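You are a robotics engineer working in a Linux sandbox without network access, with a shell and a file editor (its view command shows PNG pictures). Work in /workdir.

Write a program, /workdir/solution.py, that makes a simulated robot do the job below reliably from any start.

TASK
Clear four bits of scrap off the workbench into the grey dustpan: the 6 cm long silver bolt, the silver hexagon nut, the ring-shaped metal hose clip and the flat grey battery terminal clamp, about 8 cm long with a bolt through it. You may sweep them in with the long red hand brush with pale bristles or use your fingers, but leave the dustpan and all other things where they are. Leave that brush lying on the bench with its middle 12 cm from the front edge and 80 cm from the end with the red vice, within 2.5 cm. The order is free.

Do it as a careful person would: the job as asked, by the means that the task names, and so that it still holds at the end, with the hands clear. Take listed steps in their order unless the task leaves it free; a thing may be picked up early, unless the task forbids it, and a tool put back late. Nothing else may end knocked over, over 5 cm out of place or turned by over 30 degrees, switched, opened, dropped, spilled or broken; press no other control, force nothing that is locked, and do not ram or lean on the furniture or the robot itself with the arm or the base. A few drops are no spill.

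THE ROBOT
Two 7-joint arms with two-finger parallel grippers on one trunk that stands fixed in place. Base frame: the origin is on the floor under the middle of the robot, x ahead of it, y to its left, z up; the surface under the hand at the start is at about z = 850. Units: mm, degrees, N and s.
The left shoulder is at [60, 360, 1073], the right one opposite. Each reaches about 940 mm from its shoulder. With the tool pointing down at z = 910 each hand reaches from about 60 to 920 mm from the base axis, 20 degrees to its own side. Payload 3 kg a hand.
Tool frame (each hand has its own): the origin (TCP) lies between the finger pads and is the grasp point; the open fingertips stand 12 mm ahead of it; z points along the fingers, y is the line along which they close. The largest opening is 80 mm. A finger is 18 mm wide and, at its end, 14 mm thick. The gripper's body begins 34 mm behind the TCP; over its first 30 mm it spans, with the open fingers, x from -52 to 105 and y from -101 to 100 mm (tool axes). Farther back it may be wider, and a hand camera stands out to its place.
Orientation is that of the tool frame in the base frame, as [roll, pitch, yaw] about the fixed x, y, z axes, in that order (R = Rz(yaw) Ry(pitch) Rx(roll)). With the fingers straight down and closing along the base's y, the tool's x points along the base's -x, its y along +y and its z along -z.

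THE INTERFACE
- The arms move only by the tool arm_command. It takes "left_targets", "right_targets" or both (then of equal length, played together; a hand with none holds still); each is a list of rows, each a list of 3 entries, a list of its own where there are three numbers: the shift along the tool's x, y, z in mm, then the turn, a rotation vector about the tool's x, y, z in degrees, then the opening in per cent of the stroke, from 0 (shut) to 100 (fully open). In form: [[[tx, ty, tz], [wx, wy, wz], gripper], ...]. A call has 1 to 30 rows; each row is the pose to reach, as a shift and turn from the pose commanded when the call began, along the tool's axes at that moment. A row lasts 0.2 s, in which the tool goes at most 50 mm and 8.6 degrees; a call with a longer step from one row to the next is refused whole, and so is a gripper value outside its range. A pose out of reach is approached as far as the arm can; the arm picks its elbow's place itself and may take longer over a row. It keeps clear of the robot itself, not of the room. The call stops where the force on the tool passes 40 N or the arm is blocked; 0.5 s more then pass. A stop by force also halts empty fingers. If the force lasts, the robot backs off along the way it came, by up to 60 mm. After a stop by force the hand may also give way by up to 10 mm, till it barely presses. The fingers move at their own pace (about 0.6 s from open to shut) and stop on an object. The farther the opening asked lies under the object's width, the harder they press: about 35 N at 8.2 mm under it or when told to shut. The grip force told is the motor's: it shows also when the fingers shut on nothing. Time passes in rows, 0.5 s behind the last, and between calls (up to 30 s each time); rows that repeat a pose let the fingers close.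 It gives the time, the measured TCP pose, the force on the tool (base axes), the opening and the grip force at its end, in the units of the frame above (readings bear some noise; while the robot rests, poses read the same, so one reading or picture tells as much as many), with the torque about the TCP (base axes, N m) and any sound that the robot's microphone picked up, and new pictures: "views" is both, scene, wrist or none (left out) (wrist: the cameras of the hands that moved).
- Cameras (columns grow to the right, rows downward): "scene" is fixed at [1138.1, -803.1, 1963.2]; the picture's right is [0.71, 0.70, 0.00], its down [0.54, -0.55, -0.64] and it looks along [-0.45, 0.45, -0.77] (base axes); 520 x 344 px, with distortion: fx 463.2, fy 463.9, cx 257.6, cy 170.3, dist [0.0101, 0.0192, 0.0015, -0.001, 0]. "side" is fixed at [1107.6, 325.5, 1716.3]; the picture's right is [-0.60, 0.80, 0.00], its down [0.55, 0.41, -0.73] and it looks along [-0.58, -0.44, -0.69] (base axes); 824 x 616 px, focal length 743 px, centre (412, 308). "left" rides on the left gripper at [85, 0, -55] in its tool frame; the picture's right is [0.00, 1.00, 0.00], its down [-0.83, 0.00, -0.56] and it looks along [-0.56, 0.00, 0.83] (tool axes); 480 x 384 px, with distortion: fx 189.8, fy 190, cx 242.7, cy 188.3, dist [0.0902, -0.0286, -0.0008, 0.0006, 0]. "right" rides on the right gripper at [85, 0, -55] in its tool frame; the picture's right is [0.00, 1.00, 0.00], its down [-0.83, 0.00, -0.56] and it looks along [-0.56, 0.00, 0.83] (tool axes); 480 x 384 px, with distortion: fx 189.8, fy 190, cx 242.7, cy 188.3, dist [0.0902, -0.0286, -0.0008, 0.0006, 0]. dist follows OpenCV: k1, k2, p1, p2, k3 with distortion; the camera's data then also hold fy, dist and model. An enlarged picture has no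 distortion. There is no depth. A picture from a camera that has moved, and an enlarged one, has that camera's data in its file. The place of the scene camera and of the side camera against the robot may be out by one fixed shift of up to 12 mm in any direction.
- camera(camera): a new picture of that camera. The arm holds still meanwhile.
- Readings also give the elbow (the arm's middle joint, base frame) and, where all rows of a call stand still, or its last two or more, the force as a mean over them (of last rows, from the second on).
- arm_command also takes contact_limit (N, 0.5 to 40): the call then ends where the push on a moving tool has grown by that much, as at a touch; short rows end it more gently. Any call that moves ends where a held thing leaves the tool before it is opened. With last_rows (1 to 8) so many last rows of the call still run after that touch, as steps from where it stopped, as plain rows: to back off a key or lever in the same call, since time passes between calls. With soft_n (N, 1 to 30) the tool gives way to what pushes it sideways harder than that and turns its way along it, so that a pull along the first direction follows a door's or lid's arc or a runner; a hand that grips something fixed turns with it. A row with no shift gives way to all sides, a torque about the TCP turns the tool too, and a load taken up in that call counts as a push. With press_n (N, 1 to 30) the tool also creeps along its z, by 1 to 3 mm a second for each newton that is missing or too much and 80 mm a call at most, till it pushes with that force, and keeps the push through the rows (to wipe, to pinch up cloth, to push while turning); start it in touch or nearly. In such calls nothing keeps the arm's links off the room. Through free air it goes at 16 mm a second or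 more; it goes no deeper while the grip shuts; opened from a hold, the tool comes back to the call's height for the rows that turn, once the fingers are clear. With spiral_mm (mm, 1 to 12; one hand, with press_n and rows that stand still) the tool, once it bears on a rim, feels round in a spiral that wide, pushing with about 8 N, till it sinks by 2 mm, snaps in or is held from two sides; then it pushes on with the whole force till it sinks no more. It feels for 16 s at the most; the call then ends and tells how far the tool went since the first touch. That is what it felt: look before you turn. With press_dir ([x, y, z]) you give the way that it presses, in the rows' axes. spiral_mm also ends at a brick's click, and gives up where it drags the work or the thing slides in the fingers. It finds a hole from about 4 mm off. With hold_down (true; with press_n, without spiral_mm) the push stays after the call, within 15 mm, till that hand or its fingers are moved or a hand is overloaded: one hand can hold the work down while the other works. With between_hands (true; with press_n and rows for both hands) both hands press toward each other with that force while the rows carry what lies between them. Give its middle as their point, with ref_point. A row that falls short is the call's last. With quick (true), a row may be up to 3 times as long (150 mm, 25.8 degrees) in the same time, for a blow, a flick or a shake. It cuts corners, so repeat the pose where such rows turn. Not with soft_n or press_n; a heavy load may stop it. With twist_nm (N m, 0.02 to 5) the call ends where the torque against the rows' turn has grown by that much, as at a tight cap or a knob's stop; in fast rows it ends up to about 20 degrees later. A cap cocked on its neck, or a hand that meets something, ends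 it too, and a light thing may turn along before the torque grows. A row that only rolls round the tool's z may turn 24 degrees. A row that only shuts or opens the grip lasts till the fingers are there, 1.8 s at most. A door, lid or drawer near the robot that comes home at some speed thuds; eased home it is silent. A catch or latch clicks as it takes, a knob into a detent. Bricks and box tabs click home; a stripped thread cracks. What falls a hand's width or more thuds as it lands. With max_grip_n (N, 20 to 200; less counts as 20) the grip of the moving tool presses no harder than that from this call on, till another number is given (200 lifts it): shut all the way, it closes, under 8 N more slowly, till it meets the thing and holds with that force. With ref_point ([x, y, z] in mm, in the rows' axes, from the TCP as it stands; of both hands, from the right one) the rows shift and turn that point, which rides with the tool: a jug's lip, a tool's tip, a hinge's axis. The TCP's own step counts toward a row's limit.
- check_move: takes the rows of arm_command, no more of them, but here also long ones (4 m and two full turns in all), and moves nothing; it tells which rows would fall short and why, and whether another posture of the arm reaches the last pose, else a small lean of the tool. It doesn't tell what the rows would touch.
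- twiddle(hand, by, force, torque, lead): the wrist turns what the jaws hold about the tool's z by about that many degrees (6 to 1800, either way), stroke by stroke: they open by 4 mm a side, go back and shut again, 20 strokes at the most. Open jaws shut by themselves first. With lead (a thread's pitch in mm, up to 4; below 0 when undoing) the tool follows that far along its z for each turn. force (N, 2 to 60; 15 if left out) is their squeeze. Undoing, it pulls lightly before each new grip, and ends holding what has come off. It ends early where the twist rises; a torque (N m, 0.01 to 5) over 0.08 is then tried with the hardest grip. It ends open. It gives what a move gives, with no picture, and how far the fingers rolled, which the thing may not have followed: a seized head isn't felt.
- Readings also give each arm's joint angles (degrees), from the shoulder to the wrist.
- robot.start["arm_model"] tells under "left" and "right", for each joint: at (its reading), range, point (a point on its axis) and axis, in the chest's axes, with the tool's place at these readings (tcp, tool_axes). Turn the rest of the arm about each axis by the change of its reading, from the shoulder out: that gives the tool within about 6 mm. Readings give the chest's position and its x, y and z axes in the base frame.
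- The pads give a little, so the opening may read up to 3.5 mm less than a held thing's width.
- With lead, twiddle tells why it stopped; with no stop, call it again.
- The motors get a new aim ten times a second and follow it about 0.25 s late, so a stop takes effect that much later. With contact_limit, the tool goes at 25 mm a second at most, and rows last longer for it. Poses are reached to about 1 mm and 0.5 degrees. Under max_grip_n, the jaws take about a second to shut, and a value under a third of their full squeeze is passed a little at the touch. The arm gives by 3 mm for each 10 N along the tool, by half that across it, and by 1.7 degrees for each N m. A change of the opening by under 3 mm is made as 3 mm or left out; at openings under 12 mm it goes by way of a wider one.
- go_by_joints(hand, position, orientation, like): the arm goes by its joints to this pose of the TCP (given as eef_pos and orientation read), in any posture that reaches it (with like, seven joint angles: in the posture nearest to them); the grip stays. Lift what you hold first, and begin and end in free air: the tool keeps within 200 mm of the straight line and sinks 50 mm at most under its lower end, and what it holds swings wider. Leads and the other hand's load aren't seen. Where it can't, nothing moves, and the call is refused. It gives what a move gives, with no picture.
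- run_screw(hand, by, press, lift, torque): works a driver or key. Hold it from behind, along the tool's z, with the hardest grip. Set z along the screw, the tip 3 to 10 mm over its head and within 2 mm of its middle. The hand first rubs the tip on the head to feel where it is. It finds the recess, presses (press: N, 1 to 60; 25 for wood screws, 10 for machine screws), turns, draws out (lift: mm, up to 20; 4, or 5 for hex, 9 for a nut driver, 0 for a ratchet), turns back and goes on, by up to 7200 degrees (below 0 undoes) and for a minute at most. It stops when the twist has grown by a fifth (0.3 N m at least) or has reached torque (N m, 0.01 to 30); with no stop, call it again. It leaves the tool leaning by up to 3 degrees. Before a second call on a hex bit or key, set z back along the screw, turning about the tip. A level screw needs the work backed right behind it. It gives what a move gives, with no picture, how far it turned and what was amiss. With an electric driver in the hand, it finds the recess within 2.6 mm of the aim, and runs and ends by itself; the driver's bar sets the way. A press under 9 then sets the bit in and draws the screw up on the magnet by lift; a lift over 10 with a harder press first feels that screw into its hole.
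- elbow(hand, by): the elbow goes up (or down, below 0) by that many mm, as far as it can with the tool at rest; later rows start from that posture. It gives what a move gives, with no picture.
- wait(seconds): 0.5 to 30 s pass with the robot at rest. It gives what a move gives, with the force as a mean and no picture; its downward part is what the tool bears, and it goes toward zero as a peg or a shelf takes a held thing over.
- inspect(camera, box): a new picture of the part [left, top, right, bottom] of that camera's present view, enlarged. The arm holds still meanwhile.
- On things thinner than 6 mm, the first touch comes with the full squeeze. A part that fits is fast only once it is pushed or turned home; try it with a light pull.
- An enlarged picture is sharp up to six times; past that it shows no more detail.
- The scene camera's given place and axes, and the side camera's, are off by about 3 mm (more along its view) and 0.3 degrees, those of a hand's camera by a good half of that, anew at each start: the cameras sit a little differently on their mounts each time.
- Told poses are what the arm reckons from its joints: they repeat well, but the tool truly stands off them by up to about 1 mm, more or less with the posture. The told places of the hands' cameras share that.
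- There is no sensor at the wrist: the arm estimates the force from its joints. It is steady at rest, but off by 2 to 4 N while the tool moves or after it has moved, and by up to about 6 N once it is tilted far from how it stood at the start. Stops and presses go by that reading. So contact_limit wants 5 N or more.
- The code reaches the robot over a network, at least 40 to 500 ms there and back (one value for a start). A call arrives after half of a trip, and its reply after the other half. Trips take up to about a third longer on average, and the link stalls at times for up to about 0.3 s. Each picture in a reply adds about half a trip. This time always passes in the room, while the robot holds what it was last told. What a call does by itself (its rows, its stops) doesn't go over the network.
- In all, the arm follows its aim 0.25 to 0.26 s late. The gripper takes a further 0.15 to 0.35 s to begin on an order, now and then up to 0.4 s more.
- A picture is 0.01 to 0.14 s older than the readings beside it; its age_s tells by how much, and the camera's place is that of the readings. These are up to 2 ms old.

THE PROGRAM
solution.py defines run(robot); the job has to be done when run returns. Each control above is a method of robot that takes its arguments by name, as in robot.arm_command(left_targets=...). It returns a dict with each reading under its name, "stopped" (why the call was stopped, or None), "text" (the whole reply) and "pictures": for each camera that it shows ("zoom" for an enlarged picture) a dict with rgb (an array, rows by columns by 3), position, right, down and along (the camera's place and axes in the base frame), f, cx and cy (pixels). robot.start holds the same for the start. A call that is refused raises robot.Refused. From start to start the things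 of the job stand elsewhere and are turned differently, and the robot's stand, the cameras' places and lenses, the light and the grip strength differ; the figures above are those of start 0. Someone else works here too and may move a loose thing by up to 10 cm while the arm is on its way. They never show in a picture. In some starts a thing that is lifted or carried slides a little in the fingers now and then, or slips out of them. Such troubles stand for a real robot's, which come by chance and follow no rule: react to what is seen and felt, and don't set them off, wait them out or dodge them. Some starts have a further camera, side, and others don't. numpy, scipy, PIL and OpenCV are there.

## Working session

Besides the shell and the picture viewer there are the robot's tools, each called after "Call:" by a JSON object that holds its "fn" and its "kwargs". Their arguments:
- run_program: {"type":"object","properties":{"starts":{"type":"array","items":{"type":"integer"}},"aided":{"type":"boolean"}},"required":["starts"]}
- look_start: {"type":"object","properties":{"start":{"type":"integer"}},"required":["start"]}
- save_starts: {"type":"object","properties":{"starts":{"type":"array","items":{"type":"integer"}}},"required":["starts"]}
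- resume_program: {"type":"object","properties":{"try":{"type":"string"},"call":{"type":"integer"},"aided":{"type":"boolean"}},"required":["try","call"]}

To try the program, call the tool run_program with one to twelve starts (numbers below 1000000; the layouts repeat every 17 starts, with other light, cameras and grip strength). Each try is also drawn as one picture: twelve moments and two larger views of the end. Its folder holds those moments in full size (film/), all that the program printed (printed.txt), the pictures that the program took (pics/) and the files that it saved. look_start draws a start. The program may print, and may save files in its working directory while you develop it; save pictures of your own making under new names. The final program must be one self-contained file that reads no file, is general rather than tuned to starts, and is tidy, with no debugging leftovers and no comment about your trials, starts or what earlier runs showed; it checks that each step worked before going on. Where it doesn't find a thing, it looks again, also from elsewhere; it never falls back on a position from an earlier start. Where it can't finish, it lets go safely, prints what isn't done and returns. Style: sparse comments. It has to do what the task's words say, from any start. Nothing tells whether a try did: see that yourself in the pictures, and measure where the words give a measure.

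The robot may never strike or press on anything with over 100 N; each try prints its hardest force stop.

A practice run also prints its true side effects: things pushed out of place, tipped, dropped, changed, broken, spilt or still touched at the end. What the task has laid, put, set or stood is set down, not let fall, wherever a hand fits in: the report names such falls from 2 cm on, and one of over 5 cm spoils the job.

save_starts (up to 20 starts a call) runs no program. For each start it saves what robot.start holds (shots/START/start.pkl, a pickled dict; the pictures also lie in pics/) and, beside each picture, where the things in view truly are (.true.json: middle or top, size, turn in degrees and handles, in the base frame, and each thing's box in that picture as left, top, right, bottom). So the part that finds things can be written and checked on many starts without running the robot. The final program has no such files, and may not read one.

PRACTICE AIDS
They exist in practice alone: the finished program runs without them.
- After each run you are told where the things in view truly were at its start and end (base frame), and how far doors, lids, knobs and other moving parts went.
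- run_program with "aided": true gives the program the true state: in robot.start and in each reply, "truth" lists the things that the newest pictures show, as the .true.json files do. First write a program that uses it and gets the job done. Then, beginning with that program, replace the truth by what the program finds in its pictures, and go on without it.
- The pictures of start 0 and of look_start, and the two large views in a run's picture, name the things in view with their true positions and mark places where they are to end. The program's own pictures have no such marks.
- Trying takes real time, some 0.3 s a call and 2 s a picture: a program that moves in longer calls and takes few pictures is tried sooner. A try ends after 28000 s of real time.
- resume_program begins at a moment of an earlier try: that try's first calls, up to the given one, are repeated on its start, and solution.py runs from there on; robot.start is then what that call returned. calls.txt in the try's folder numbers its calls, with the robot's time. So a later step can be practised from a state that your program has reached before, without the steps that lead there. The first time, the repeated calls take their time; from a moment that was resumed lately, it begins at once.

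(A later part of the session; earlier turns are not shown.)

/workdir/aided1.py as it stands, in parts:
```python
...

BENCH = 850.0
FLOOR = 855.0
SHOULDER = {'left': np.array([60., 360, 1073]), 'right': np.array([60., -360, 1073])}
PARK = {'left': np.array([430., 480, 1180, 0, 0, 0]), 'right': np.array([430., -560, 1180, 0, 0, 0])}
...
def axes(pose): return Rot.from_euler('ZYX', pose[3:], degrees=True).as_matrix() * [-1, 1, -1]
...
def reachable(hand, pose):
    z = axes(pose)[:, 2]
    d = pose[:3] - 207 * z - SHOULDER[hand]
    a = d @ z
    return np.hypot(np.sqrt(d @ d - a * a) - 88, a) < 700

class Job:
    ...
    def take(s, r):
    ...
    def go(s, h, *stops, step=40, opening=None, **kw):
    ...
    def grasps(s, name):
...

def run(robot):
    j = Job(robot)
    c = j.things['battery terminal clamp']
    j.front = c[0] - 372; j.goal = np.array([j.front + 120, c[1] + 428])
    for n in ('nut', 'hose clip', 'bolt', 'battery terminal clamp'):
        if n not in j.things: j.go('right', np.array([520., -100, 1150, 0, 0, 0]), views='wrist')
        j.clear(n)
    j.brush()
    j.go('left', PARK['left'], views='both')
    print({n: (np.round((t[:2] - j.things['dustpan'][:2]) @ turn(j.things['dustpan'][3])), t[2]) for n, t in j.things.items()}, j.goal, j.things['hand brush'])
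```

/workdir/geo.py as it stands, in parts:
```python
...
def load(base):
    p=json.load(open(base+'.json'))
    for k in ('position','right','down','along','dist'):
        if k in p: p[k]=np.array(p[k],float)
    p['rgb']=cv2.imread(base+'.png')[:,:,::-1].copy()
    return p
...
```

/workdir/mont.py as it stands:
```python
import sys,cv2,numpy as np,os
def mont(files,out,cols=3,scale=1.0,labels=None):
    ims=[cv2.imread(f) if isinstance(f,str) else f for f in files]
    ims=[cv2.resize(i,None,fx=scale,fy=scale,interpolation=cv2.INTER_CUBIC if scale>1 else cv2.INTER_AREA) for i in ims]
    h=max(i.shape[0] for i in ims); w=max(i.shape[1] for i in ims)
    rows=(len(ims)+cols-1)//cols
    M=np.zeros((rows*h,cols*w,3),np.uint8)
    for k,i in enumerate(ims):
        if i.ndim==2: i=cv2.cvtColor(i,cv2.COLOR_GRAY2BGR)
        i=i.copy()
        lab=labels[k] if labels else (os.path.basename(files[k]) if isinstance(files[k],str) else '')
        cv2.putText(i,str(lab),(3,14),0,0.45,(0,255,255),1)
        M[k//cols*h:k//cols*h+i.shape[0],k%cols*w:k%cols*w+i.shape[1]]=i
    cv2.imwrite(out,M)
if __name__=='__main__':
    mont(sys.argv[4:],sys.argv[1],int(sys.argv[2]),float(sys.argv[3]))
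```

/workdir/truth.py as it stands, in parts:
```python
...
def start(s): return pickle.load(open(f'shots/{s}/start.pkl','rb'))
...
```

View /workdir/runs/005_start0/film.png

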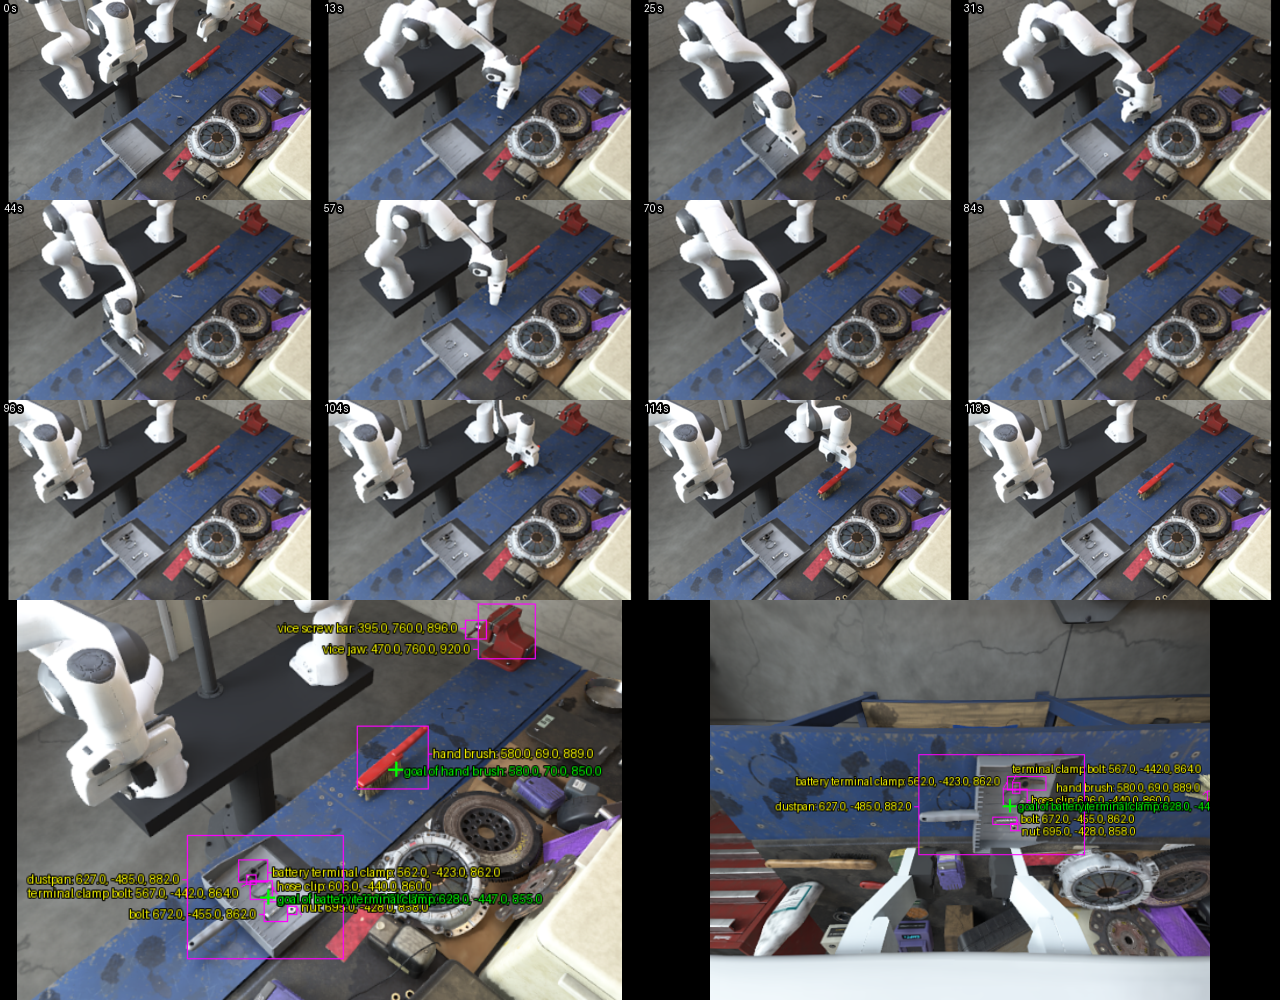

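```bash
cd /workdir; python3 - <<'E'
s=open('aided1.py').read()
s=s.replace("BENCH = 850.0\n","import builtins\ndef print(*a):\n    with open('log.txt','a') as f: builtins.print(*a,file=f)\nBENCH = 850.0\n").replace("FLOOR = 855.0","FLOOR = 853.5")
s=s.replace("    c = j.things['battery terminal clamp']\n","    c = j.things['battery terminal clamp'].copy()\n")
open('aided1.py','w').write(s); open('solution.py','w').write(s)
E
ls runs/005_start0/pics | tr '\n' ' '; cat runs/005_start0/calls.txt | sed -n 33,42p | tr '\n' ';'
```

```text
000_left.json 000_left.png 000_right.json 000_right.png 000_scene.json 000_scene.png 000_side.json 000_side.png 002_right.json 002_right.png 004_right.json 004_right.png 006_right.json 006_right.png 008_right.json 008_right.png 009_right.json 009_right.png 013_right.json 013_right.png 014_right.json 014_right.png 016_right.json 016_right.png 017_right.json 017_right.png 020_right.json 020_right.png 021_right.json 021_right.png 023_right.json 023_right.png 027_right.json 027_right.png 028_right.json 028_right.png 029_right.json 029_right.png 031_right.json 031_right.png 033_right.json 033_right.png 035_right.json 035_right.png 036_right.json 036_right.png 040_right.json 040_right.png 041_right.json 041_right.png 043_right.json 043_right.png 044_right.json 044_right.png 047_right.json 047_right.png 048_right.json 048_right.png 049_right.json 049_right.png 051_right.json 051_right.png 054_right.json 054_right.png 056_right.json 056_right.png 059_left.json 059_left.png 060_left.json 060_left.png 065_left.json 065_left.png 065_scene.json 065_scene.png 068_left.json 068_left.png 068_scene.json 068_scene.png 069_left.json 069_left.png 069_scene.json 069_scene.png 33 73.1 s arm_command;34 75.3 s arm_command;35 76.9 s arm_command;36 78.8 s arm_command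;37 84.0 s arm_command;38 85.1 s arm_command;39 86.6 s arm_command;40 88.5 s arm_command;41 90.2 s arm_command;42 91.5 s arm_command;
```

Call:
{"fn": "run_program", "kwargs": {"starts": [1,2,3,4,5,6], "aided": true}}

```text
start 1: the program ran to its end; ended at 149 s after 79 calls; force stops 0; side effects: none; picture: runs/006_start1/film.png
truly, at the start (base frame, mm): bolt middle [457.0, 79.0, 859.0], turned -8.0 degrees; dustpan top [541.0, -421.0, 855.0], turned 98.0 degrees; nut middle [477.0, -68.0, 854.0], turned -171.0 degrees; hose clip middle [656.0, 135.0, 856.0], turned -149.0 degrees; battery terminal clamp middle [782.0, -358.0, 859.0], turned -98.0 degrees; hand brush middle [527.0, 242.0, 889.0], turned -90.0 degrees; workbench top top [930.0, -120.0, 850.0], turned -90.0 degrees; dustpan middle [546.0, -458.0, 882.0], turned 98.0 degrees; cover bolt middle [720.0, 86.0, 884.0], turned -90.0 degrees; small washer middle [724.0, 210.0, 853.0], turned -90.0 degrees; cover bolt middle [809.0, 175.0, 884.0], turned -90.0 degrees; plastic tag middle [731.0, -219.0, 851.0], turned -90.0 degrees; purple battery pack release button middle [823.0, 266.0, 895.0], slid to -0.0 (shut 0.0, open 3.0); black card end middle [765.0, 218.0, 853.0], turned to 0.0 degrees (shut 0.0, open 150.0); terminal clamp bolt middle [781.0, -338.0, 861.0], turned to -0.0 degrees (shut 0.0, open 720.0); round cream release button middle [824.0, -336.0, 900.0], slid to -0.0 (shut 0.0, open 4.0)
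truly, at the end (base frame, mm): bolt middle [572.0, -26.0, 856.0], turned -52.0 degrees; dustpan top [541.0, -421.0, 855.0], turned 98.0 degrees; nut middle [562.0, -411.0, 858.0], turned 97.0 degrees; hose clip middle [495.0, -405.0, 860.0], turned -6.0 degrees; battery terminal clamp middle [602.0, -394.0, 860.0], turned 100.0 degrees; hand brush middle [530.0, 69.0, 889.0], turned -90.0 degrees; dustpan middle [546.0, -458.0, 882.0], turned 98.0 degrees; vice jaw middle [420.0, 760.0, 920.0], slid to 0.0 (shut 0.0, open 80.0); terminal clamp bolt middle [609.0, -413.0, 862.0], turned to -0.0 degrees (shut 0.0, open 720.0); vice screw bar middle [345.0, 760.0, 896.0], turned to 0.0 degrees (shut 0.0, open 200.0); spare purple pack release button middle [753.0, -602.0, 892.0], slid to -0.0 (shut 0.0, open 3.0); parts scale tare button middle [739.0, 470.0, 869.0], slid to -0.0 (shut 0.0, open 2.0)
truly, parts that move: purple battery pack release button slides from 0 (shut) to 3 (open) mm: -0 at the start, -0 to -0 on the way, -0 at the end; black card end turns from 0 (shut) to 150 (open) degrees: 0 at the start, 0 to 0 on the way, 0 at the end; terminal clamp bolt turns from 0 (shut) to 720 (open) degrees: -0 at the start, -0 to -0 on the way, -0 at the end; round cream release button slides from 0 (shut) to 4 (open) mm: -0 at the start, -0 to -0 on the way, -0 at the end; vice screw bar turns from 0 (shut) to 200 (open) degrees: 0 at the start, 0 to 0 on the way, 0 at the end; parts scale tare button slides from 0 (shut) to 2 (open) mm: -0 at the start, -0 to -0 on the way, -0 at the end; spare purple pack release button slides from 0 (shut) to 3 (open) mm: -0 at the start, -0 to -0 on the way, -0 at the end; vice jaw slides from 0 (shut) to 80 (open) mm: 0 at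 the start, 0 to 0 on the way, 0 at the end

start 2: the program ran to its end; ended at 151 s after 68 calls; force stops 0; side effects: none; picture: runs/006_start2/film.png
truly, at the start (base frame, mm): bolt middle [557.0, -57.0, 859.0], turned -166.0 degrees; dustpan top [540.0, -250.0, 855.0], turned 90.0 degrees; nut middle [619.0, -58.0, 854.0], turned 46.0 degrees; hose clip middle [510.0, 103.0, 856.0], turned 82.0 degrees; battery terminal clamp middle [782.0, -308.0, 859.0], turned -98.0 degrees; hand brush middle [593.0, 300.0, 889.0], turned -90.0 degrees; workbench top top [930.0, -70.0, 850.0], turned -90.0 degrees; small washer middle [724.0, 260.0, 853.0], turned -90.0 degrees; cover bolt middle [720.0, 136.0, 884.0], turned -90.0 degrees; purple battery pack release button middle [823.0, 316.0, 895.0], slid to -0.0 (shut 0.0, open 3.0); black card end middle [765.0, 268.0, 853.0], turned to 0.0 degrees (shut 0.0, open 150.0); cover bolt middle [809.0, 225.0, 884.0], turned -90.0 degrees; dustpan middle [540.0, -288.0, 882.0], turned 90.0 degrees; flattened wiper sleeve middle [831.0, 266.0, 853.0], turned -90.0 degrees; purple battery pack middle [869.0, 306.0, 878.0], turned -102.0 degrees; parts scale tare button middle [739.0, 520.0, 869.0], slid to -0.0 (shut 0.0, open 2.0)
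truly, at the end (base frame, mm): bolt middle [510.0, -52.0, 856.0], turned -44.0 degrees; dustpan top [540.0, -250.0, 855.0], turned 90.0 degrees; nut middle [563.0, -242.0, 858.0], turned -30.0 degrees; hose clip middle [496.0, -228.0, 860.0], turned -1.0 degrees; battery terminal clamp middle [605.0, -228.0, 860.0], turned 96.0 degrees; hand brush middle [530.0, 118.0, 889.0], turned -90.0 degrees; vice jaw middle [420.0, 810.0, 920.0], slid to 0.0 (shut 0.0, open 80.0); spare purple pack release button middle [753.0, -552.0, 892.0], slid to -0.0 (shut 0.0, open 3.0); parts scale tare button middle [739.0, 520.0, 869.0], slid to -0.0 (shut 0.0, open 2.0); vice screw bar middle [345.0, 810.0, 896.0], turned to 0.0 degrees (shut 0.0, open 200.0)
truly, parts that move: purple battery pack release button slides from 0 (shut) to 3 (open) mm: -0 at the start, -0 to -0 on the way, -0 at the end; black card end turns from 0 (shut) to 150 (open) degrees: 0 at the start, 0 to 0 on the way, 0 at the end; parts scale tare button slides from 0 (shut) to 2 (open) mm: -0 at the start, -0 to -0 on the way, -0 at the end; vice jaw slides from 0 (shut) to 80 (open) mm: 0 at the start, 0 to 0 on the way, 0 at the end; terminal clamp bolt turns from 0 (shut) to 720 (open) degrees: -0 at the start, -0 to -0 on the way, -0 at the end; round cream release button slides from 0 (shut) to 4 (open) mm: -0 at the start, -0 to -0 on the way, -0 at the end; spare purple pack release button slides from 0 (shut) to 3 (open) mm: -0 at the start, -0 to -0 on the way, -0 at the end; vice screw bar turns from 0 (shut) to 200 (open) degrees: 0 at the start, 0 to 0 on the way, 0 at the end

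start 3: the program ran to its end; ended at 119 s after 53 calls; force stops 0; side effects: none; picture: runs/006_start3/film.png
truly, at the start (base frame, mm): bolt middle [621.0, -10.0, 859.0], turned -81.0 degrees; dustpan top [510.0, -300.0, 855.0], turned -90.0 degrees; nut middle [372.0, -27.0, 854.0], turned 64.0 degrees; hose clip middle [423.0, 148.0, 856.0], turned 33.0 degrees; battery terminal clamp middle [732.0, -308.0, 859.0], turned -98.0 degrees; hand brush middle [505.0, 312.0, 889.0], turned -90.0 degrees; workbench top top [880.0, -70.0, 850.0], turned -90.0 degrees; dustpan middle [510.0, -262.0, 882.0], turned -90.0 degrees; purple battery pack release button middle [773.0, 316.0, 895.0], slid to -0.0 (shut 0.0, open 3.0); small washer middle [674.0, 260.0, 853.0], turned -90.0 degrees; cover bolt middle [759.0, 225.0, 884.0], turned -90.0 degrees; black card end middle [715.0, 268.0, 853.0], turned to 0.0 degrees (shut 0.0, open 150.0); cover bolt middle [670.0, 136.0, 884.0], turned -90.0 degrees; round cream release button middle [774.0, -286.0, 900.0], slid to -0.0 (shut 0.0, open 4.0); terminal clamp bolt middle [731.0, -288.0, 861.0], turned to -0.0 degrees (shut 0.0, open 720.0); plastic tag middle [681.0, -169.0, 851.0], turned -90.0 degrees
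truly, at the end (base frame, mm): bolt middle [467.0, -323.0, 863.0], turned 3.0 degrees; dustpan top [510.0, -300.0, 855.0], turned -90.0 degrees; nut middle [485.0, -306.0, 858.0], turned 150.0 degrees; hose clip middle [555.0, -306.0, 860.0], turned 155.0 degrees; battery terminal clamp middle [444.0, -292.0, 863.0], turned 95.0 degrees; hand brush middle [480.0, 121.0, 889.0], turned -90.0 degrees; workbench top top [880.0, -70.0, 850.0], turned -90.0 degrees; spare purple pack release button middle [703.0, -552.0, 892.0], slid to -0.0 (shut 0.0, open 3.0); terminal clamp bolt middle [450.0, -311.0, 869.0], turned to 0.0 degrees (shut 0.0, open 720.0); parts scale tare button middle [689.0, 520.0, 869.0], slid to -0.0 (shut 0.0, open 2.0); dustpan middle [510.0, -262.0, 882.0], turned -90.0 degrees; vice jaw middle [370.0, 810.0, 920.0], slid to 0.0 (shut 0.0, open 80.0); sponge middle [710.0, -660.0, 866.0]; spare purple pack middle [750.0, -545.0, 875.0], turned -82.0 degrees
truly, parts that move: purple battery pack release button slides from 0 (shut) to 3 (open) mm: -0 at the start, -0 to -0 on the way, -0 at the end; black card end turns from 0 (shut) to 150 (open) degrees: 0 at the start, 0 to 0 on the way, 0 at the end; round cream release button slides from 0 (shut) to 4 (open) mm: -0 at the start, -0 to -0 on the way, -0 at the end; terminal clamp bolt turns from 0 (shut) to 720 (open) degrees: -0 at the start, -0 to -0 on the way, 0 at the end; parts scale tare button slides from 0 (shut) to 2 (open) mm: -0 at the start, -0 to -0 on the way, -0 at the end; spare purple pack release button slides from 0 (shut) to 3 (open) mm: -0 at the start, -0 to -0 on the way, -0 at the end; vice jaw slides from 0 (shut) to 80 (open) mm: 0 at the start, 0 to 0 on the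 way, 0 at the end

start 4: the program ran to its end; ended at 123 s after 59 calls; force stops 0; side effects: none; picture: runs/006_start4/film.png
truly, at the start (base frame, mm): bolt middle [446.0, 122.0, 859.0], turned -10.0 degrees; dustpan top [560.0, -250.0, 855.0], turned -90.0 degrees; nut middle [584.0, 47.0, 854.0], turned 158.0 degrees; hose clip middle [532.0, 120.0, 856.0], turned 13.0 degrees; battery terminal clamp middle [782.0, -258.0, 859.0], turned -98.0 degrees; hand brush middle [472.0, 347.0, 889.0], turned -90.0 degrees; workbench top top [930.0, -20.0, 850.0], turned -90.0 degrees; cover bolt middle [720.0, 186.0, 884.0], turned -90.0 degrees; small washer middle [724.0, 310.0, 853.0], turned -90.0 degrees; dustpan middle [560.0, -212.0, 882.0], turned -90.0 degrees; cover bolt middle [809.0, 275.0, 884.0], turned -90.0 degrees; black card end middle [765.0, 318.0, 853.0], turned to 0.0 degrees (shut 0.0, open 150.0); plastic tag middle [730.0, 115.0, 851.0], turned -90.0 degrees; cover bolt middle [753.0, 66.0, 884.0], turned -90.0 degrees; purple battery pack release button middle [823.0, 366.0, 895.0], slid to -0.0 (shut 0.0, open 3.0); plastic tag middle [731.0, -119.0, 851.0], turned -90.0 degrees
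truly, at the end (base frame, mm): bolt middle [515.0, -241.0, 862.0], turned 89.0 degrees; dustpan top [560.0, -250.0, 855.0], turned -90.0 degrees; nut middle [494.0, -271.0, 858.0], turned 91.0 degrees; hose clip middle [583.0, -257.0, 860.0], turned 0.0 degrees; battery terminal clamp middle [627.0, -272.0, 860.0], turned -85.0 degrees; hand brush middle [530.0, 170.0, 889.0], turned -90.0 degrees; workbench top top [930.0, -20.0, 850.0], turned -90.0 degrees; spare purple pack release button middle [753.0, -502.0, 892.0], slid to -0.0 (shut 0.0, open 3.0); parts scale tare button middle [739.0, 570.0, 869.0], slid to -0.0 (shut 0.0, open 2.0)
truly, parts that move: black card end turns from 0 (shut) to 150 (open) degrees: 0 at the start, 0 to 0 on the way, 0 at the end; purple battery pack release button slides from 0 (shut) to 3 (open) mm: -0 at the start, -0 to -0 on the way, -0 at the end; round cream release button slides from 0 (shut) to 4 (open) mm: -0 at the start, -0 to -0 on the way, -0 at the end; terminal clamp bolt turns from 0 (shut) to 720 (open) degrees: -0 at the start, -0 to -0 on the way, -0 at the end; parts scale tare button slides from 0 (shut) to 2 (open) mm: -0 at the start, -0 to -0 on the way, -0 at the end; spare purple pack release button slides from 0 (shut) to 3 (open) mm: -0 at the start, -0 to -0 on the way, -0 at the end

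start 5: the program ran to its end; ended at 102 s after 52 calls; force stops 0; side effects: none; picture: runs/006_start5/film.png
truly, at the start (base frame, mm): bolt middle [512.0, 28.0, 859.0], turned 82.0 degrees; dustpan top [560.0, -350.0, 855.0], turned -90.0 degrees; nut middle [606.0, -66.0, 854.0], turned 148.0 degrees; hose clip middle [655.0, 31.0, 856.0], turned -44.0 degrees; battery terminal clamp middle [782.0, -358.0, 859.0], turned -98.0 degrees; hand brush middle [483.0, 224.0, 889.0], turned -90.0 degrees; dustpan middle [560.0, -312.0, 882.0], turned -90.0 degrees; round cream release button middle [824.0, -336.0, 900.0], slid to -0.0 (shut 0.0, open 4.0); plastic tag middle [731.0, -219.0, 851.0], turned -90.0 degrees; terminal clamp bolt middle [781.0, -338.0, 861.0], turned to -0.0 degrees (shut 0.0, open 720.0); red box flap middle [777.0, -340.0, 851.0], turned -90.0 degrees; cover bolt middle [720.0, 86.0, 884.0], turned -90.0 degrees; pressure plate middle [836.0, -161.0, 894.0], turned -90.0 degrees; small washer middle [724.0, 210.0, 853.0], turned -90.0 degrees; dusty battery pack middle [875.0, -326.0, 884.0], turned -85.0 degrees; spare purple pack release button middle [753.0, -602.0, 892.0], slid to -0.0 (shut 0.0, open 3.0)
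truly, at the end (base frame, mm): bolt middle [495.0, -372.0, 863.0], turned 88.0 degrees; dustpan top [560.0, -350.0, 855.0], turned -90.0 degrees; nut middle [538.0, -358.0, 858.0], turned -150.0 degrees; hose clip middle [605.0, -356.0, 860.0], turned 30.0 degrees; battery terminal clamp middle [561.0, -372.0, 861.0], turned -85.0 degrees; hand brush middle [530.0, 70.0, 889.0], turned -90.0 degrees; vice jaw middle [420.0, 760.0, 920.0], slid to 0.0 (shut 0.0, open 80.0); terminal clamp bolt middle [555.0, -352.0, 864.0], turned to -0.0 degrees (shut 0.0, open 720.0); dustpan middle [560.0, -312.0, 882.0], turned -90.0 degrees; vice screw bar middle [345.0, 760.0, 896.0], turned to 0.0 degrees (shut 0.0, open 200.0); spare purple pack release button middle [753.0, -602.0, 892.0], slid to -0.0 (shut 0.0, open 3.0); parts scale tare button middle [739.0, 470.0, 869.0], slid to -0.0 (shut 0.0, open 2.0)
truly, parts that move: round cream release button slides from 0 (shut) to 4 (open) mm: -0 at the start, -0 to -0 on the way, -0 at the end; terminal clamp bolt turns from 0 (shut) to 720 (open) degrees: -0 at the start, -0 to -0 on the way, -0 at the end; spare purple pack release button slides from 0 (shut) to 3 (open) mm: -0 at the start, -0 to -0 on the way, -0 at the end; vice jaw slides from 0 (shut) to 80 (open) mm: 0 at the start, 0 to 0 on the way, 0 at the end; vice screw bar turns from 0 (shut) to 200 (open) degrees: 0 at the start, 0 to 0 on the way, 0 at the end; parts scale tare button slides from 0 (shut) to 2 (open) mm: -0 at the start, -0 to -0 on the way, -0 at the end; black card end turns from 0 (shut) to 150 (open) degrees: 0 at the start, 0 to 0 on the way, 0 at the end; purple battery pack release button slides from 0 (shut) to 3 (open) mm: -0 at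 the start, -0 to -0 on the way, -0 at the end

start 6: the program ran to its end; ended at 107 s after 52 calls; force stops 0; side effects: none; picture: runs/006_start6/film.png
truly, at the start (base frame, mm): bolt middle [491.0, 2.0, 859.0], turned -160.0 degrees; dustpan top [510.0, -250.0, 855.0], turned -90.0 degrees; nut middle [431.0, -12.0, 854.0], turned 32.0 degrees; hose clip middle [462.0, 105.0, 856.0], turned -40.0 degrees; battery terminal clamp middle [732.0, -258.0, 859.0], turned -98.0 degrees; hand brush middle [581.0, 337.0, 889.0], turned -90.0 degrees; workbench top top [880.0, -20.0, 850.0], turned -90.0 degrees; dustpan middle [510.0, -212.0, 882.0], turned -90.0 degrees; round cream release button middle [774.0, -236.0, 900.0], slid to -0.0 (shut 0.0, open 4.0); terminal clamp bolt middle [731.0, -238.0, 861.0], turned to -0.0 degrees (shut 0.0, open 720.0); cover bolt middle [670.0, 186.0, 884.0], turned -90.0 degrees; red box flap middle [727.0, -240.0, 851.0], turned -90.0 degrees; plastic tag middle [681.0, -119.0, 851.0], turned -90.0 degrees; cover bolt middle [759.0, 275.0, 884.0], turned -90.0 degrees; cover bolt middle [703.0, 66.0, 884.0], turned -90.0 degrees; pressure plate middle [786.0, -61.0, 894.0], turned -90.0 degrees
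truly, at the end (base frame, mm): bolt middle [533.0, -224.0, 859.0], turned 180.0 degrees; dustpan top [510.0, -250.0, 855.0], turned -90.0 degrees; nut middle [444.0, -272.0, 858.0], turned -30.0 degrees; hose clip middle [532.0, -258.0, 860.0], turned 0.0 degrees; battery terminal clamp middle [577.0, -272.0, 860.0], turned -84.0 degrees; hand brush middle [480.0, 170.0, 889.0], turned -90.0 degrees; workbench top top [880.0, -20.0, 850.0], turned -90.0 degrees; spare purple pack release button middle [703.0, -502.0, 892.0], slid to -0.0 (shut 0.0, open 3.0); parts scale tare button middle [689.0, 570.0, 869.0], slid to -0.0 (shut 0.0, open 2.0); sponge middle [710.0, -610.0, 866.0]; small washer middle [674.0, 310.0, 853.0], turned -90.0 degrees; spare purple pack middle [750.0, -495.0, 875.0], turned -82.0 degrees
truly, parts that move: round cream release button slides from 0 (shut) to 4 (open) mm: -0 at the start, -0 to -0 on the way, -0 at the end; terminal clamp bolt turns from 0 (shut) to 720 (open) degrees: -0 at the start, -0 to -0 on the way, -0 at the end; spare purple pack release button slides from 0 (shut) to 3 (open) mm: -0 at the start, -0 to -0 on the way, -0 at the end; black card end turns from 0 (shut) to 150 (open) degrees: 0 at the start, 0 to 0 on the way, 0 at the end; parts scale tare button slides from 0 (shut) to 2 (open) mm: -0 at the start, -0 to -0 on the way, -0 at the end; purple battery pack release button slides from 0 (shut) to 3 (open) mm: -0 at the start, -0 to -0 on the way, -0 at the end
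```

```bash
cd /workdir; for s in 1 2; do echo START $s; awk '/== bolt/{p=1} /== battery/{p=0} p' runs/006_start$s/log.txt | sed -E 's/err \[[^]]*\]//; s/ +/ /g' | cut -c1-200 | head -36; done
```

```text
START 1
== bolt [457. 79. 850. -8.]
 72.5 right [451. 80. 970. -8. 0. 0.] w 35.8 0.0 F [-0.5, 0.2, -0.6] 
 grasp [451.1 79.8 863.5 -8. 0. 0. ] cost 0.04 cl 53.5
 74.0 right [451. 80. 888. -8. 0. 0.] w 35.8 0.1 F [-0.8, -0.7, 0.1] 
 76.0 right [451. 80. 864. -8. 0. 0.] w 35.8 0.1 F [-1.0, -0.1, -0.4] 
 grip 77.8 0 8.6 40.2 [-0.9, 0.1, -0.4] 
 slot [ 604.1 -382.9 868. -82. 0. 0. ] 9.231058624792455 10.38350386057607
 79.6 right [451. 80. 940. -8. 0. 0.] w 8.6 40.1 F [1.0, -1.0, -1.3] 
 TRUTH 79.6 bolt [457. 77. 850. -9.] -> [456. 78. 926. -9.] tilt 2 [926.0, 944.0]
 81.9 right [ 604. -383. 940. -82. 0. 0.] w 0.0 31.1 F [0.6, -0.5, 0.5] stopped in row 9 (right hand): the held thing left the tool; the commanded pose is now the measured one
 ['stopped in row 9 (right hand): the held thing left the tool; the commanded pose is now the measured one']
 TRUTH 81.9 bolt [456. 78. 926. -9.] -> [567. -29. 848. -49.] tilt 92 [848.0, 870.0]
 grip 83.7 36.0 36.0 0.1 [0.3, -0.2, 0.4] 
 TRUTH 83.7 bolt [567. -29. 848. -49.] -> [572. -26. 841. -52.] tilt 119 [841.0, 872.0]
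 84.9 right [ 515. -114. 1050. -39. 0. 0.] w 36.0 0.1 F [0.3, -0.3, -1.7] 
== bolt [572. -26. 841. -52.]
 86.5 right [568. -21. 970. -52. 0. 0.] w 36.0 0.1 F [-0.6, -0.3, 1.3] 
 grasp [568.3 -21.3 854.5 -52. 0. 0. ] cost 0.26 cl 842.5
 88.0 right [568. -21. 880. -52. 0. 0.] w 36.0 0.1 F [-0.3, 0.6, -0.4] 
 89.9 right [568. -21. 854. -52. 0. 0.] w 36.0 0.2 F [1.2, -1.6, 1.0] stopped in row 7 (right hand): the force on the tool changed by as much as was asked; the commanded pose now lies on the row's lin
 ["stopped in row 7 (right hand): the force on the tool changed by as much as was asked; the commanded pose now lies on the row's line, as far along as the tool got"]
 91.1 right [568. -21. 970. -52. 0. 0.] w 36.0 0.2 F [0.7, -1.0, 0.0] 
== bolt [572. -26. 841. -52.]
 92.2 right [568. -21. 970. -52. 0. 0.] w 36.0 0.1 F [0.3, -1.8, -0.2] 
 grasp [568.3 -21.3 854.5 -52. 0. 0. ] cost 0.26 cl 842.5
 93.6 right [568. -21. 880. -52. 0. 0.] w 36.0 0.1 F [1.2, -0.4, -0.4] 
 95.7 right [568. -21. 854. -52. 0. 0.] w 36.0 0.0 F [0.2, -1.5, -0.2] stopped in row 7 (right hand): the force on the tool changed by as much as was asked; the commanded pose now lies on the row's li
 ["stopped in row 7 (right hand): the force on the tool changed by as much as was asked; the commanded pose now lies on the row's line, as far along as the tool got"]
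 96.8 right [568. -21. 970. -52. 0. -0.] w 36.0 0.1 F [0.1, -0.8, -0.9] 
== bolt [572. -26. 841. -52.]
 97.9 right [568. -21. 970. -52. 0. 0.] w 36.0 0.0 F [-0.6, 0.0, -0.5] 
 grasp [568.3 -21.3 854.5 -52. 0. 0. ] cost 0.26 cl 842.5
 99.3 right [568. -21. 880. -52. 0. 0.] w 36.0 0.0 F [0.4, -1.2, -0.2] 
 101.4 right [568. -21. 854. -52. 0. 0.] w 36.0 0.1 F [-0.3, 0.4, 1.0] stopped in row 7 (right hand): the force on the tool changed by as much as was asked; the commanded pose now lies on the row's li
 ["stopped in row 7 (right hand): the force on the tool changed by as much as was asked; the commanded pose now lies on the row's line, as far along as the tool got"]
 102.6 right [568. -21. 970. -52. -0. 0.] w 36.0 0.0 F [-0.2, -0.2, -0.5] 
START 2
== bolt [ 557. -57. 850. -166.]
 63.7 right [563. -56. 970. 14. 0. 0.] w 36.4 0.0 F [-0.8, -1.7, 0.8] 
 grasp [562.8 -55.5 863.5 14. 0. 0. ] cost 0.07 cl 851.5
 65.5 right [563. -56. 888. 14. 0. 0.] w 36.4 0.1 F [0.1, -0.9, 0.8] 
 67.8 right [563. -56. 864. 14. 0. 0.] w 36.4 0.1 F [-0.2, -1.0, 2.5] 
 grip 69.6 0 8.6 23.9 [0.0, -1.3, 2.6] 
 slot [ 607. -222.2 868. 90. 0. 0. ] 10.378323781619946 10.227423431320062
 71.7 right [563. -56. 940. 14. 0. 0.] w 0.0 17.7 F [-0.2, 0.3, -0.5] stopped in row 6 (right hand): the held thing left the tool; the commanded pose is now the measured one
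 ['stopped in row 6 (right hand): the held thing left the tool; the commanded pose is now the measured one']
 TRUTH 71.7 bolt [ 557. -56. 850. -168.] -> [511. -49. 843. -47.] tilt 101 [843.0, 873.0]
 grip 73.6 36.0 36.0 0.0 [-0.4, 0.1, -0.6] 
 TRUTH 73.6 bolt [511. -49. 843. -47.] -> [510. -52. 839. -44.] tilt 120 [839.0, 872.0]
 75.0 right [ 562. -56. 1050. 14. 0. 0.] w 36.0 0.0 F [-1.2, 0.9, 1.2] 
== bolt [510. -52. 839. -44.]
 78.0 right [506. -48. 970. -44. 0. 0.] w 36.0 0.1 F [-0.5, -0.8, 2.9] 
 grasp [505.7 -47.8 852.5 -44. 0. 0. ] cost 0.22 cl 840.5
 79.8 right [506. -48. 878. -44. 0. 0.] w 36.0 0.1 F [-1.5, -0.4, 1.1] 
 82.1 right [506. -48. 852. -44. 0. 0.] w 36.0 0.1 F [-1.0, 0.1, 1.2] stopped in row 7 (right hand): the force on the tool changed by as much as was asked; the commanded pose now lies on the row's lin
 ["stopped in row 7 (right hand): the force on the tool changed by as much as was asked; the commanded pose now lies on the row's line, as far along as the tool got"]
 83.5 right [506. -48. 970. -44. 0. 0.] w 36.0 0.0 F [0.0, -0.9, 0.4] 
== bolt [510. -52. 839. -44.]
 84.8 right [506. -48. 970. -44. 0. 0.] w 36.0 0.0 F [-0.3, -0.7, 0.7] 
 grasp [505.7 -47.8 852.5 -44. 0. 0. ] cost 0.22 cl 840.5
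 86.6 right [506. -48. 878. -44. 0. 0.] w 36.0 0.0 F [0.8, 0.8, 1.5] 
 88.9 right [506. -48. 852. -44. 0. 0.] w 36.0 0.1 F [-1.1, 0.2, 2.7] stopped in row 6 (right hand): the force on the tool changed by as much as was asked; the commanded pose now lies on the row's lin
 ["stopped in row 6 (right hand): the force on the tool changed by as much as was asked; the commanded pose now lies on the row's line, as far along as the tool got"]
 90.4 right [506. -48. 970. -44. 0. 0.] w 36.0 0.1 F [-0.5, -0.7, 1.9] 
== bolt [510. -52. 839. -44.]
 91.8 right [506. -48. 970. -44. 0. 0.] w 36.0 0.3 F [-0.2, -0.8, 1.6] 
 grasp [505.7 -47.8 852.5 -44. 0. 0. ] cost 0.22 cl 840.5
 93.6 right [506. -48. 878. -44. 0. 0.] w 36.0 0.0 F [-0.4, -0.6, 1.6] 
 95.8 right [506. -48. 852. -44. 0. 0.] w 36.0 0.2 F [0.6, -0.2, 2.5] stopped in row 7 (right hand): the force on the tool changed by as much as was asked; the commanded pose now lies on the row's lin
 ["stopped in row 7 (right hand): the force on the tool changed by as much as was asked; the commanded pose now lies on the row's line, as far along as the tool got"]
 97.2 right [506. -48. 970. -44. 0. 0.] w 36.0 0.1 F [-0.4, 0.5, -0.3] 
```

```bash
cd /workdir; for s in 1 2 3 4 5 6; do echo START $s; grep -E "grip [0-9.]+ 0 |stopped in" runs/006_start$s/log.txt | grep -v "^ *\[" | sed -E 's/err \[[^]]*\]//; s/ +/ /g' | cut -c1-60 | tr '\n' ';' | cut -c1-420; echo; done
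python3 - <<'E'
import json,glob,cv2,numpy as np
from mont import mont
out=[];lab=[]
for run,near in [('006_start1',(451,80)),('006_start2',(563,-56)),('005_start0',(557,-78)),('005_start0',(830,-383))]:
    fs=[]
    for f in sorted(glob.glob(f'runs/{run}/pics/*_right.json')):
        p=json.load(open(f)); 
        R=np.array([p['right'],p['down'],p['along']]); tcp=np.array(p['position'])+R.T@np.array([0,39.7,93.2])
        if np.hypot(*(tcp[:2]-near))<8 and tcp[2]<945: fs.append((f,tcp))
    for f,t in fs[:3]:
        out.append(cv2.imread(f[:-4]+'png')[170:330,140:340]); lab.append(run[-6:]+str(t.round()))
mont(out,'/tmp/a.png',6,1.4,lab)
E
```

```text
START 1
 grip 10.5 0 15.5 39.9 [-0.1, -1.0, 0.7] ; 14.4 right [ 563. -410. 940. -82. 0. 0.] w 0.0 27.6 F [0.1,; grip 23.9 0 15.5 39.6 [0.0, 0.1, 0.5] ; 25.6 right [ 509. -200. 940. -27. 0. 0.] w 0.0 30.8 F [-0.5; grip 34.7 0 15.4 39.7 [0.2, -0.5, 0.7] ; grip 54.3 0 40.8 40.1 [-0.6, 0.0, -0.1] ; grip 77.8 0 8.6 40.2 [-0.9, 0.1, -0.4] ; 81.9 right [ 604. -383. 940. -82. 0. 0.] w 0.0 31.1 F [0.6,; 89.9 right [568. -21. 854. -52

START 2
 grip 12.8 0 0.0 19.2 [-1.7, 0.1, 2.0] ; grip 23.7 0 15.8 23.8 [0.2, -1.1, 3.5] ; grip 45.7 0 41.0 23.7 [0.2, 1.4, 3.3] ; 55.8 right [ 496. -224. 868. -90. 0. 0.] w 41.0 23.7 F [-0.; grip 69.6 0 8.6 23.9 [0.0, -1.3, 2.6] ; 71.7 right [563. -56. 940. 14. 0. 0.] w 0.0 17.7 F [-0.2, 0; 82.1 right [506. -48. 852. -44. 0. 0.] w 36.0 0.1 F [-1.0, ; 88.9 right [506. -48. 852. -44. 0. 0.] w 36.0 0.1 F [-1.1, ; 95.8 right [50

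START 3
 grip 11.8 0 15.2 44.2 [-1.5, -0.3, 1.7] ; grip 34.5 0 40.5 43.9 [1.1, 0.0, -1.3] ; grip 57.0 0 56.0 44.1 [-2.5, 1.3, 1.3] ; grip 77.2 0 12.8 43.3 [-0.8, 1.4, -0.3] ; grip 105.2 0 35.8 44.0 [0.1, -1.2, -0.2] ;

START 4
 grip 10.8 0 0.0 18.9 [-0.2, 0.0, -1.3] ; grip 21.8 0 15.6 26.0 [-0.3, 0.5, -0.4] ; grip 47.4 0 41.2 26.2 [0.1, 0.5, 1.1] ; grip 68.3 0 8.7 26.0 [0.6, -0.2, 0.5] ; grip 87.8 0 12.7 26.0 [0.0, 0.3, -0.3] ; grip 110.4 0 35.9 25.8 [-1.2, -2.5, 1.6] ;

START 5
 grip 10.9 0 15.9 19.5 [-0.5, 0.8, 2.2] ; grip 30.1 0 41.0 19.5 [-0.1, -0.1, 1.8] ; grip 49.7 0 8.8 19.6 [0.7, 0.2, 3.0] ; grip 68.5 0 12.7 20.2 [-0.6, 0.0, 2.0] ; grip 90.2 0 35.9 19.7 [0.3, -0.1, 0.8] ;

START 6
 grip 11.2 0 15.5 37.1 [-0.2, 2.2, -1.0] ; grip 33.1 0 41.0 38.8 [-0.6, 0.6, 0.2] ; grip 52.7 0 56.1 39.6 [0.6, 1.2, 2.3] ; 60.5 right [ 532. -269. 870. 90. 15. 0.] w 56.1 39.5 F [1.9; grip 71.8 0 12.5 37.5 [1.7, 1.9, 2.4] ; grip 94.0 0 35.8 45.0 [-0.6, -0.6, 0.3] ;
```

View /tmp/a.png

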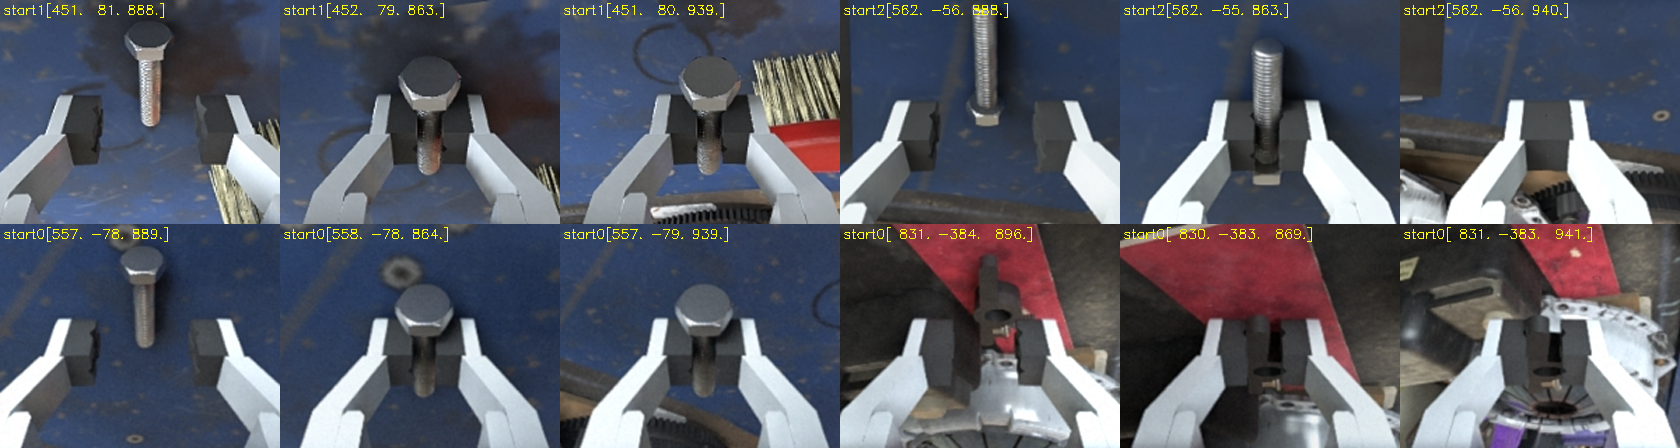

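```bash
cd /workdir; f(){ grep -v "^ *\[" $1 | sed -E 's/err \[[^]]*\]//; s/ +/ /g; s/; the comm.*//; s/F \[[^]]*\]//' | cut -c1-130; }; for s in 2 4; do echo START $s; f runs/006_start$s/log.txt | head -11; done; echo START 1; f runs/006_start1/log.txt | sed -n 7,32p | grep -E "TRUTH|stopped|940"; for s in 1 2 3 4 5 6; do grep -E "TRUTH.*(dustpan|brush)" runs/006_start$s/log.txt | head -1|cut -c1-120; done; f runs/006_start2/log.txt | grep -B3 -A3 "^ 55.8"; f runs/006_start6/log.txt | grep -B7 -A3 "^ 60.5"
```

```text
START 2
== nut [619. -58. 850. 46.]
 3.0 left [ 430. 480. 1180. 0. 0. 0.] w 79.9 0.1  
 6.8 right [619. -58. 970. -14. 0. 0.] w 35.6 0.1  
 grasp [619. -58. 863.5 -14. 0. 0. ] cost 0.07 cl 41.5
 8.5 right [619. -58. 888. -14. 0. 0.] w 35.6 0.0  
 TRUTH 8.5 nut [619. -58. 850. 46.] -> [624. 4. 850. 40.] tilt 0 [850.0, 858.0]
 10.9 right [619. -58. 864. -14. 0. 0.] w 35.6 0.0  
 TRUTH 10.9 nut [624. 4. 850. 40.] -> [626. 40. 850. 40.] tilt 0 [850.0, 858.0]
 grip 12.8 0 0.0 19.2 [-1.7, 0.1, 2.0] 
 grip 14.7 36 36.0 0.1 [-1.8, 0.1, 2.0] 
 16.1 right [619. -58. 970. -14. 0. 0.] w 36.0 0.1  
START 4
== nut [584. 47. 850. 158.]
 2.2 left [ 430. 480. 1180. 0. 0. 0.] w 80.0 0.0  
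 5.4 right [584. 47. 970. 38. 0. 0.] w 36.3 0.1  
 grasp [584. 47. 863.5 38. 0. 0. ] cost 0.19 cl 34.5
 7.0 right [584. 47. 888. 38. 0. 0.] w 36.3 0.0  
 TRUTH 7.0 nut [584. 47. 850. 158.] -> [608. 70. 850. 159.] tilt 0 [850.0, 858.0]
 9.1 right [584. 47. 864. 38. 0. 0.] w 36.3 0.2  
 TRUTH 9.1 nut [608. 70. 850. 159.] -> [627. 89. 850. 163.] tilt 0 [850.0, 858.0]
 grip 10.8 0 0.0 18.9 [-0.2, 0.0, -1.3] 
 grip 12.5 36 36.1 0.1 [-0.1, 0.0, -1.4] 
 13.8 right [584. 47. 970. 38. 0. 0.] w 36.1 0.1  
START 1
 12.3 right [477. -68. 940. 9. 0. 0.] w 15.5 40.2  
 TRUTH 12.3 nut [ 477. -69. 850. -171.] -> [ 476. -69. 927. -171.] tilt 0 [927.0, 936.0]
 14.4 right [ 563. -410. 940. -82. 0. 0.] w 0.0 27.6  stopped in row 8 (right hand): the held thing left the tool
 TRUTH 14.4 nut [ 476. -69. 927. -171.] -> [ 509. -200. 850. 153.] tilt 0 [850.0, 858.0]
 25.6 right [ 509. -200. 940. -27. 0. 0.] w 0.0 30.8  stopped in row 6 (right hand): the held thing left the tool
 36.6 right [ 507. -201. 940. -27. 0. -0.] w 15.4 39.9  
   TRUTH 138.3 hand brush [527. 242. 850. -90.] -> [527. 241. 859. -90.] tilt 0 [859.0, 937.0]
   TRUTH 138.7 hand brush [593. 300. 850. -90.] -> [593. 298. 860. -90.] tilt 0 [860.0, 938.0]
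   TRUTH 106.4 hand brush [505. 312. 850. -90.] -> [504. 313. 859. -90.] tilt 0 [859.0, 939.0]
   TRUTH 111.7 hand brush [471. 347. 850. -90.] -> [471. 348. 859. -90.] tilt 1 [859.0, 939.0]
   TRUTH 91.4 hand brush [483. 224. 850. -90.] -> [484. 224. 860. -90.] tilt 0 [860.0, 938.0]
   TRUTH 95.2 hand brush [581. 337. 850. -90.] -> [581. 337. 859. -90.] tilt 0 [859.0, 937.0]
 TRUTH 51.6 hose clip [510. 103. 925. 82.] -> [ 496. -228. 924. -1.] tilt 4 [924.0, 940.0]
 53.3 right [ 496. -224. 883. -90. 0. 0.] w 41.0 24.4  
 TRUTH 53.3 hose clip [ 496. -228. 924. -1.] -> [ 496. -227. 866. -1.] tilt 4 [866.0, 882.0]
 55.8 right [ 496. -224. 868. -90. 0. 0.] w 41.0 23.7  stopped in row 6 (right hand): the force on the tool changed by as much as 
 TRUTH 55.8 hose clip [ 496. -227. 866. -1.] -> [ 496. -228. 854. -1.] tilt 1 [854.0, 867.0]
 grip 57.6 57.0 57.2 0.0 [-0.5, 1.0, 2.5] 
 59.2 right [ 496. -224. 970. -90. 0. 0.] w 57.2 0.1  
 slot [ 532. -269.5 869.9 90. 15. 0. ] 40.480000000000004 8.581220142301618
 54.5 right [490. 4. 940. 110. 15. 0.] w 56.1 39.0  
 TRUTH 54.5 bolt [ 491. 2. 850. -160.] -> [ 492. 1. 925. -160.] tilt 0 [925.0, 942.0]
 57.5 right [ 532. -269. 940. 90. 15. -0.] w 56.1 39.9  
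 TRUTH 57.5 bolt [ 492. 1. 925. -160.] -> [ 532. -271. 923. 180.] tilt 1 [923.0, 941.0]
 59.0 right [ 532. -269. 885. 90. 15. 0.] w 56.1 38.9  
 TRUTH 59.0 bolt [ 532. -271. 923. 180.] -> [ 533. -272. 869. -180.] tilt 0 [869.0, 887.0]
 60.5 right [ 532. -269. 870. 90. 15. 0.] w 56.1 39.5  stopped in row 4 (right hand): the force on the tool changed by as much as 
 TRUTH 60.5 bolt [ 533. -272. 869. -180.] -> [ 533. -272. 864. 180.] tilt 0 [864.0, 882.0]
 grip 62.1 72.1 72.1 0.0 [2.1, 3.0, 0.3] 
 TRUTH 62.1 bolt [ 533. -272. 864. 180.] -> [ 533. -224. 846. 180.] tilt 172 [846.0, 871.0]
```

```bash
cd /workdir; python3 - <<'E'
s=open('aided1.py').read()
s=s[:s.index('def run(robot):')]
s+='''
import pickle
def run(robot):
    j = Job(robot); out = []
    c = j.things['battery terminal clamp'].copy()
    j.front = front = c[0] - 372; end = c[1] + 1228
    def keep(tag, pic, r):
        j.take(r)
        out.append(dict(pic, tag=tag, front=front, end=end, things={k: v.copy() for k, v in j.things.items()}))
    def wide(tag, h, pose):
        j.go(h, np.array(pose, float), views='wrist'); keep(tag, j.state['pictures'][h], j.state)
    def zoom(tag, h, P, size):
        pose = j.pose(h); R = axes(pose); pos = pose[:3] + R @ [85, 0, -55]; pic = robot.start['pictures'][h]
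        W = np.array([[P[0] + a * size[0] / 2, P[1] + b * size[1] / 2, 858] for a in (-1, 1) for b in (-1, 1)])
        q = (W - pos) @ R; z = q @ [-.56, 0, .83]
        x, y = q[:, 1] / z, q @ [-.83, 0, -.56] / z
        k = 1 + pic['dist'][0] * (x * x + y * y) + pic['dist'][1] * (x * x + y * y) ** 2
        u, v = pic['cx'] + pic['f'] * x * k, pic['cy'] + pic['f'] * y * k
        r = robot.inspect(camera=h, box=[int(max(0, u.min())), int(max(0, v.min())), int(min(480, u.max() + 1)), int(min(384, v.max() + 1))])
        keep(tag, r['pictures']['zoom'], r)
    def station(x, y, z=1190, yaw=0, pitch=15):
        p = np.array([0, 0, 0, yaw, pitch, 0.]); p[:3] = np.array([x, y, z]) - axes(p) @ [85, 0, -55]; return p
    j.go('right', PARK['right'])
    wide('bench', 'left', station(490, 620, 1260))
    wide('end', 'left', station(front + 110, end - 230, 1190, 0, 5))
    zoom('endz', 'left', [front + 240, end], [180, 220])
    wide('brush', 'left', station(front + 130, 300, 1230))
    for h, y in (('left', 320), ('left', 110), ('right', -100)):
        if h == 'right': j.go('left', PARK['left'])
        wide('strip', h, station(front + 110, y))
        for x in (70, 230): zoom('tile', h, [front + x, y], [180, 230])
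    wide('pan', 'right', station(front + 130, -350, 1250))
    zoom('panz', 'right', j.things['dustpan'], [330, 400])
    r = robot.camera(camera='scene'); keep('scene', r['pictures']['scene'], r)
    for y in (-100, -310, -520):
        j.go('right', station(front + 250, y, 1170, 0, 0))
        zoom('back', 'right', [front + 380, y], [180, 230])
    for n in ('battery terminal clamp', 'bolt', 'hose clip', 'nut'):
        g = j.grasps(n)[0][1].copy(); g[2] = 985
        h = 'right' if reachable('right', g) else 'left'
        o = 'left' if h == 'right' else 'right'
        if np.linalg.norm(j.pose(o)[:3] - PARK[o][:3]) > 20: j.go(o, PARK[o])
        j.go(h, g); zoom('close ' + n, h, j.things[n], [110, 110])
    pickle.dump(out, open('data.pkl', 'wb'))
'''
open('collect.py','w').write(s); open('solution.py','w').write(s)
E
```

```text
(no output)
```

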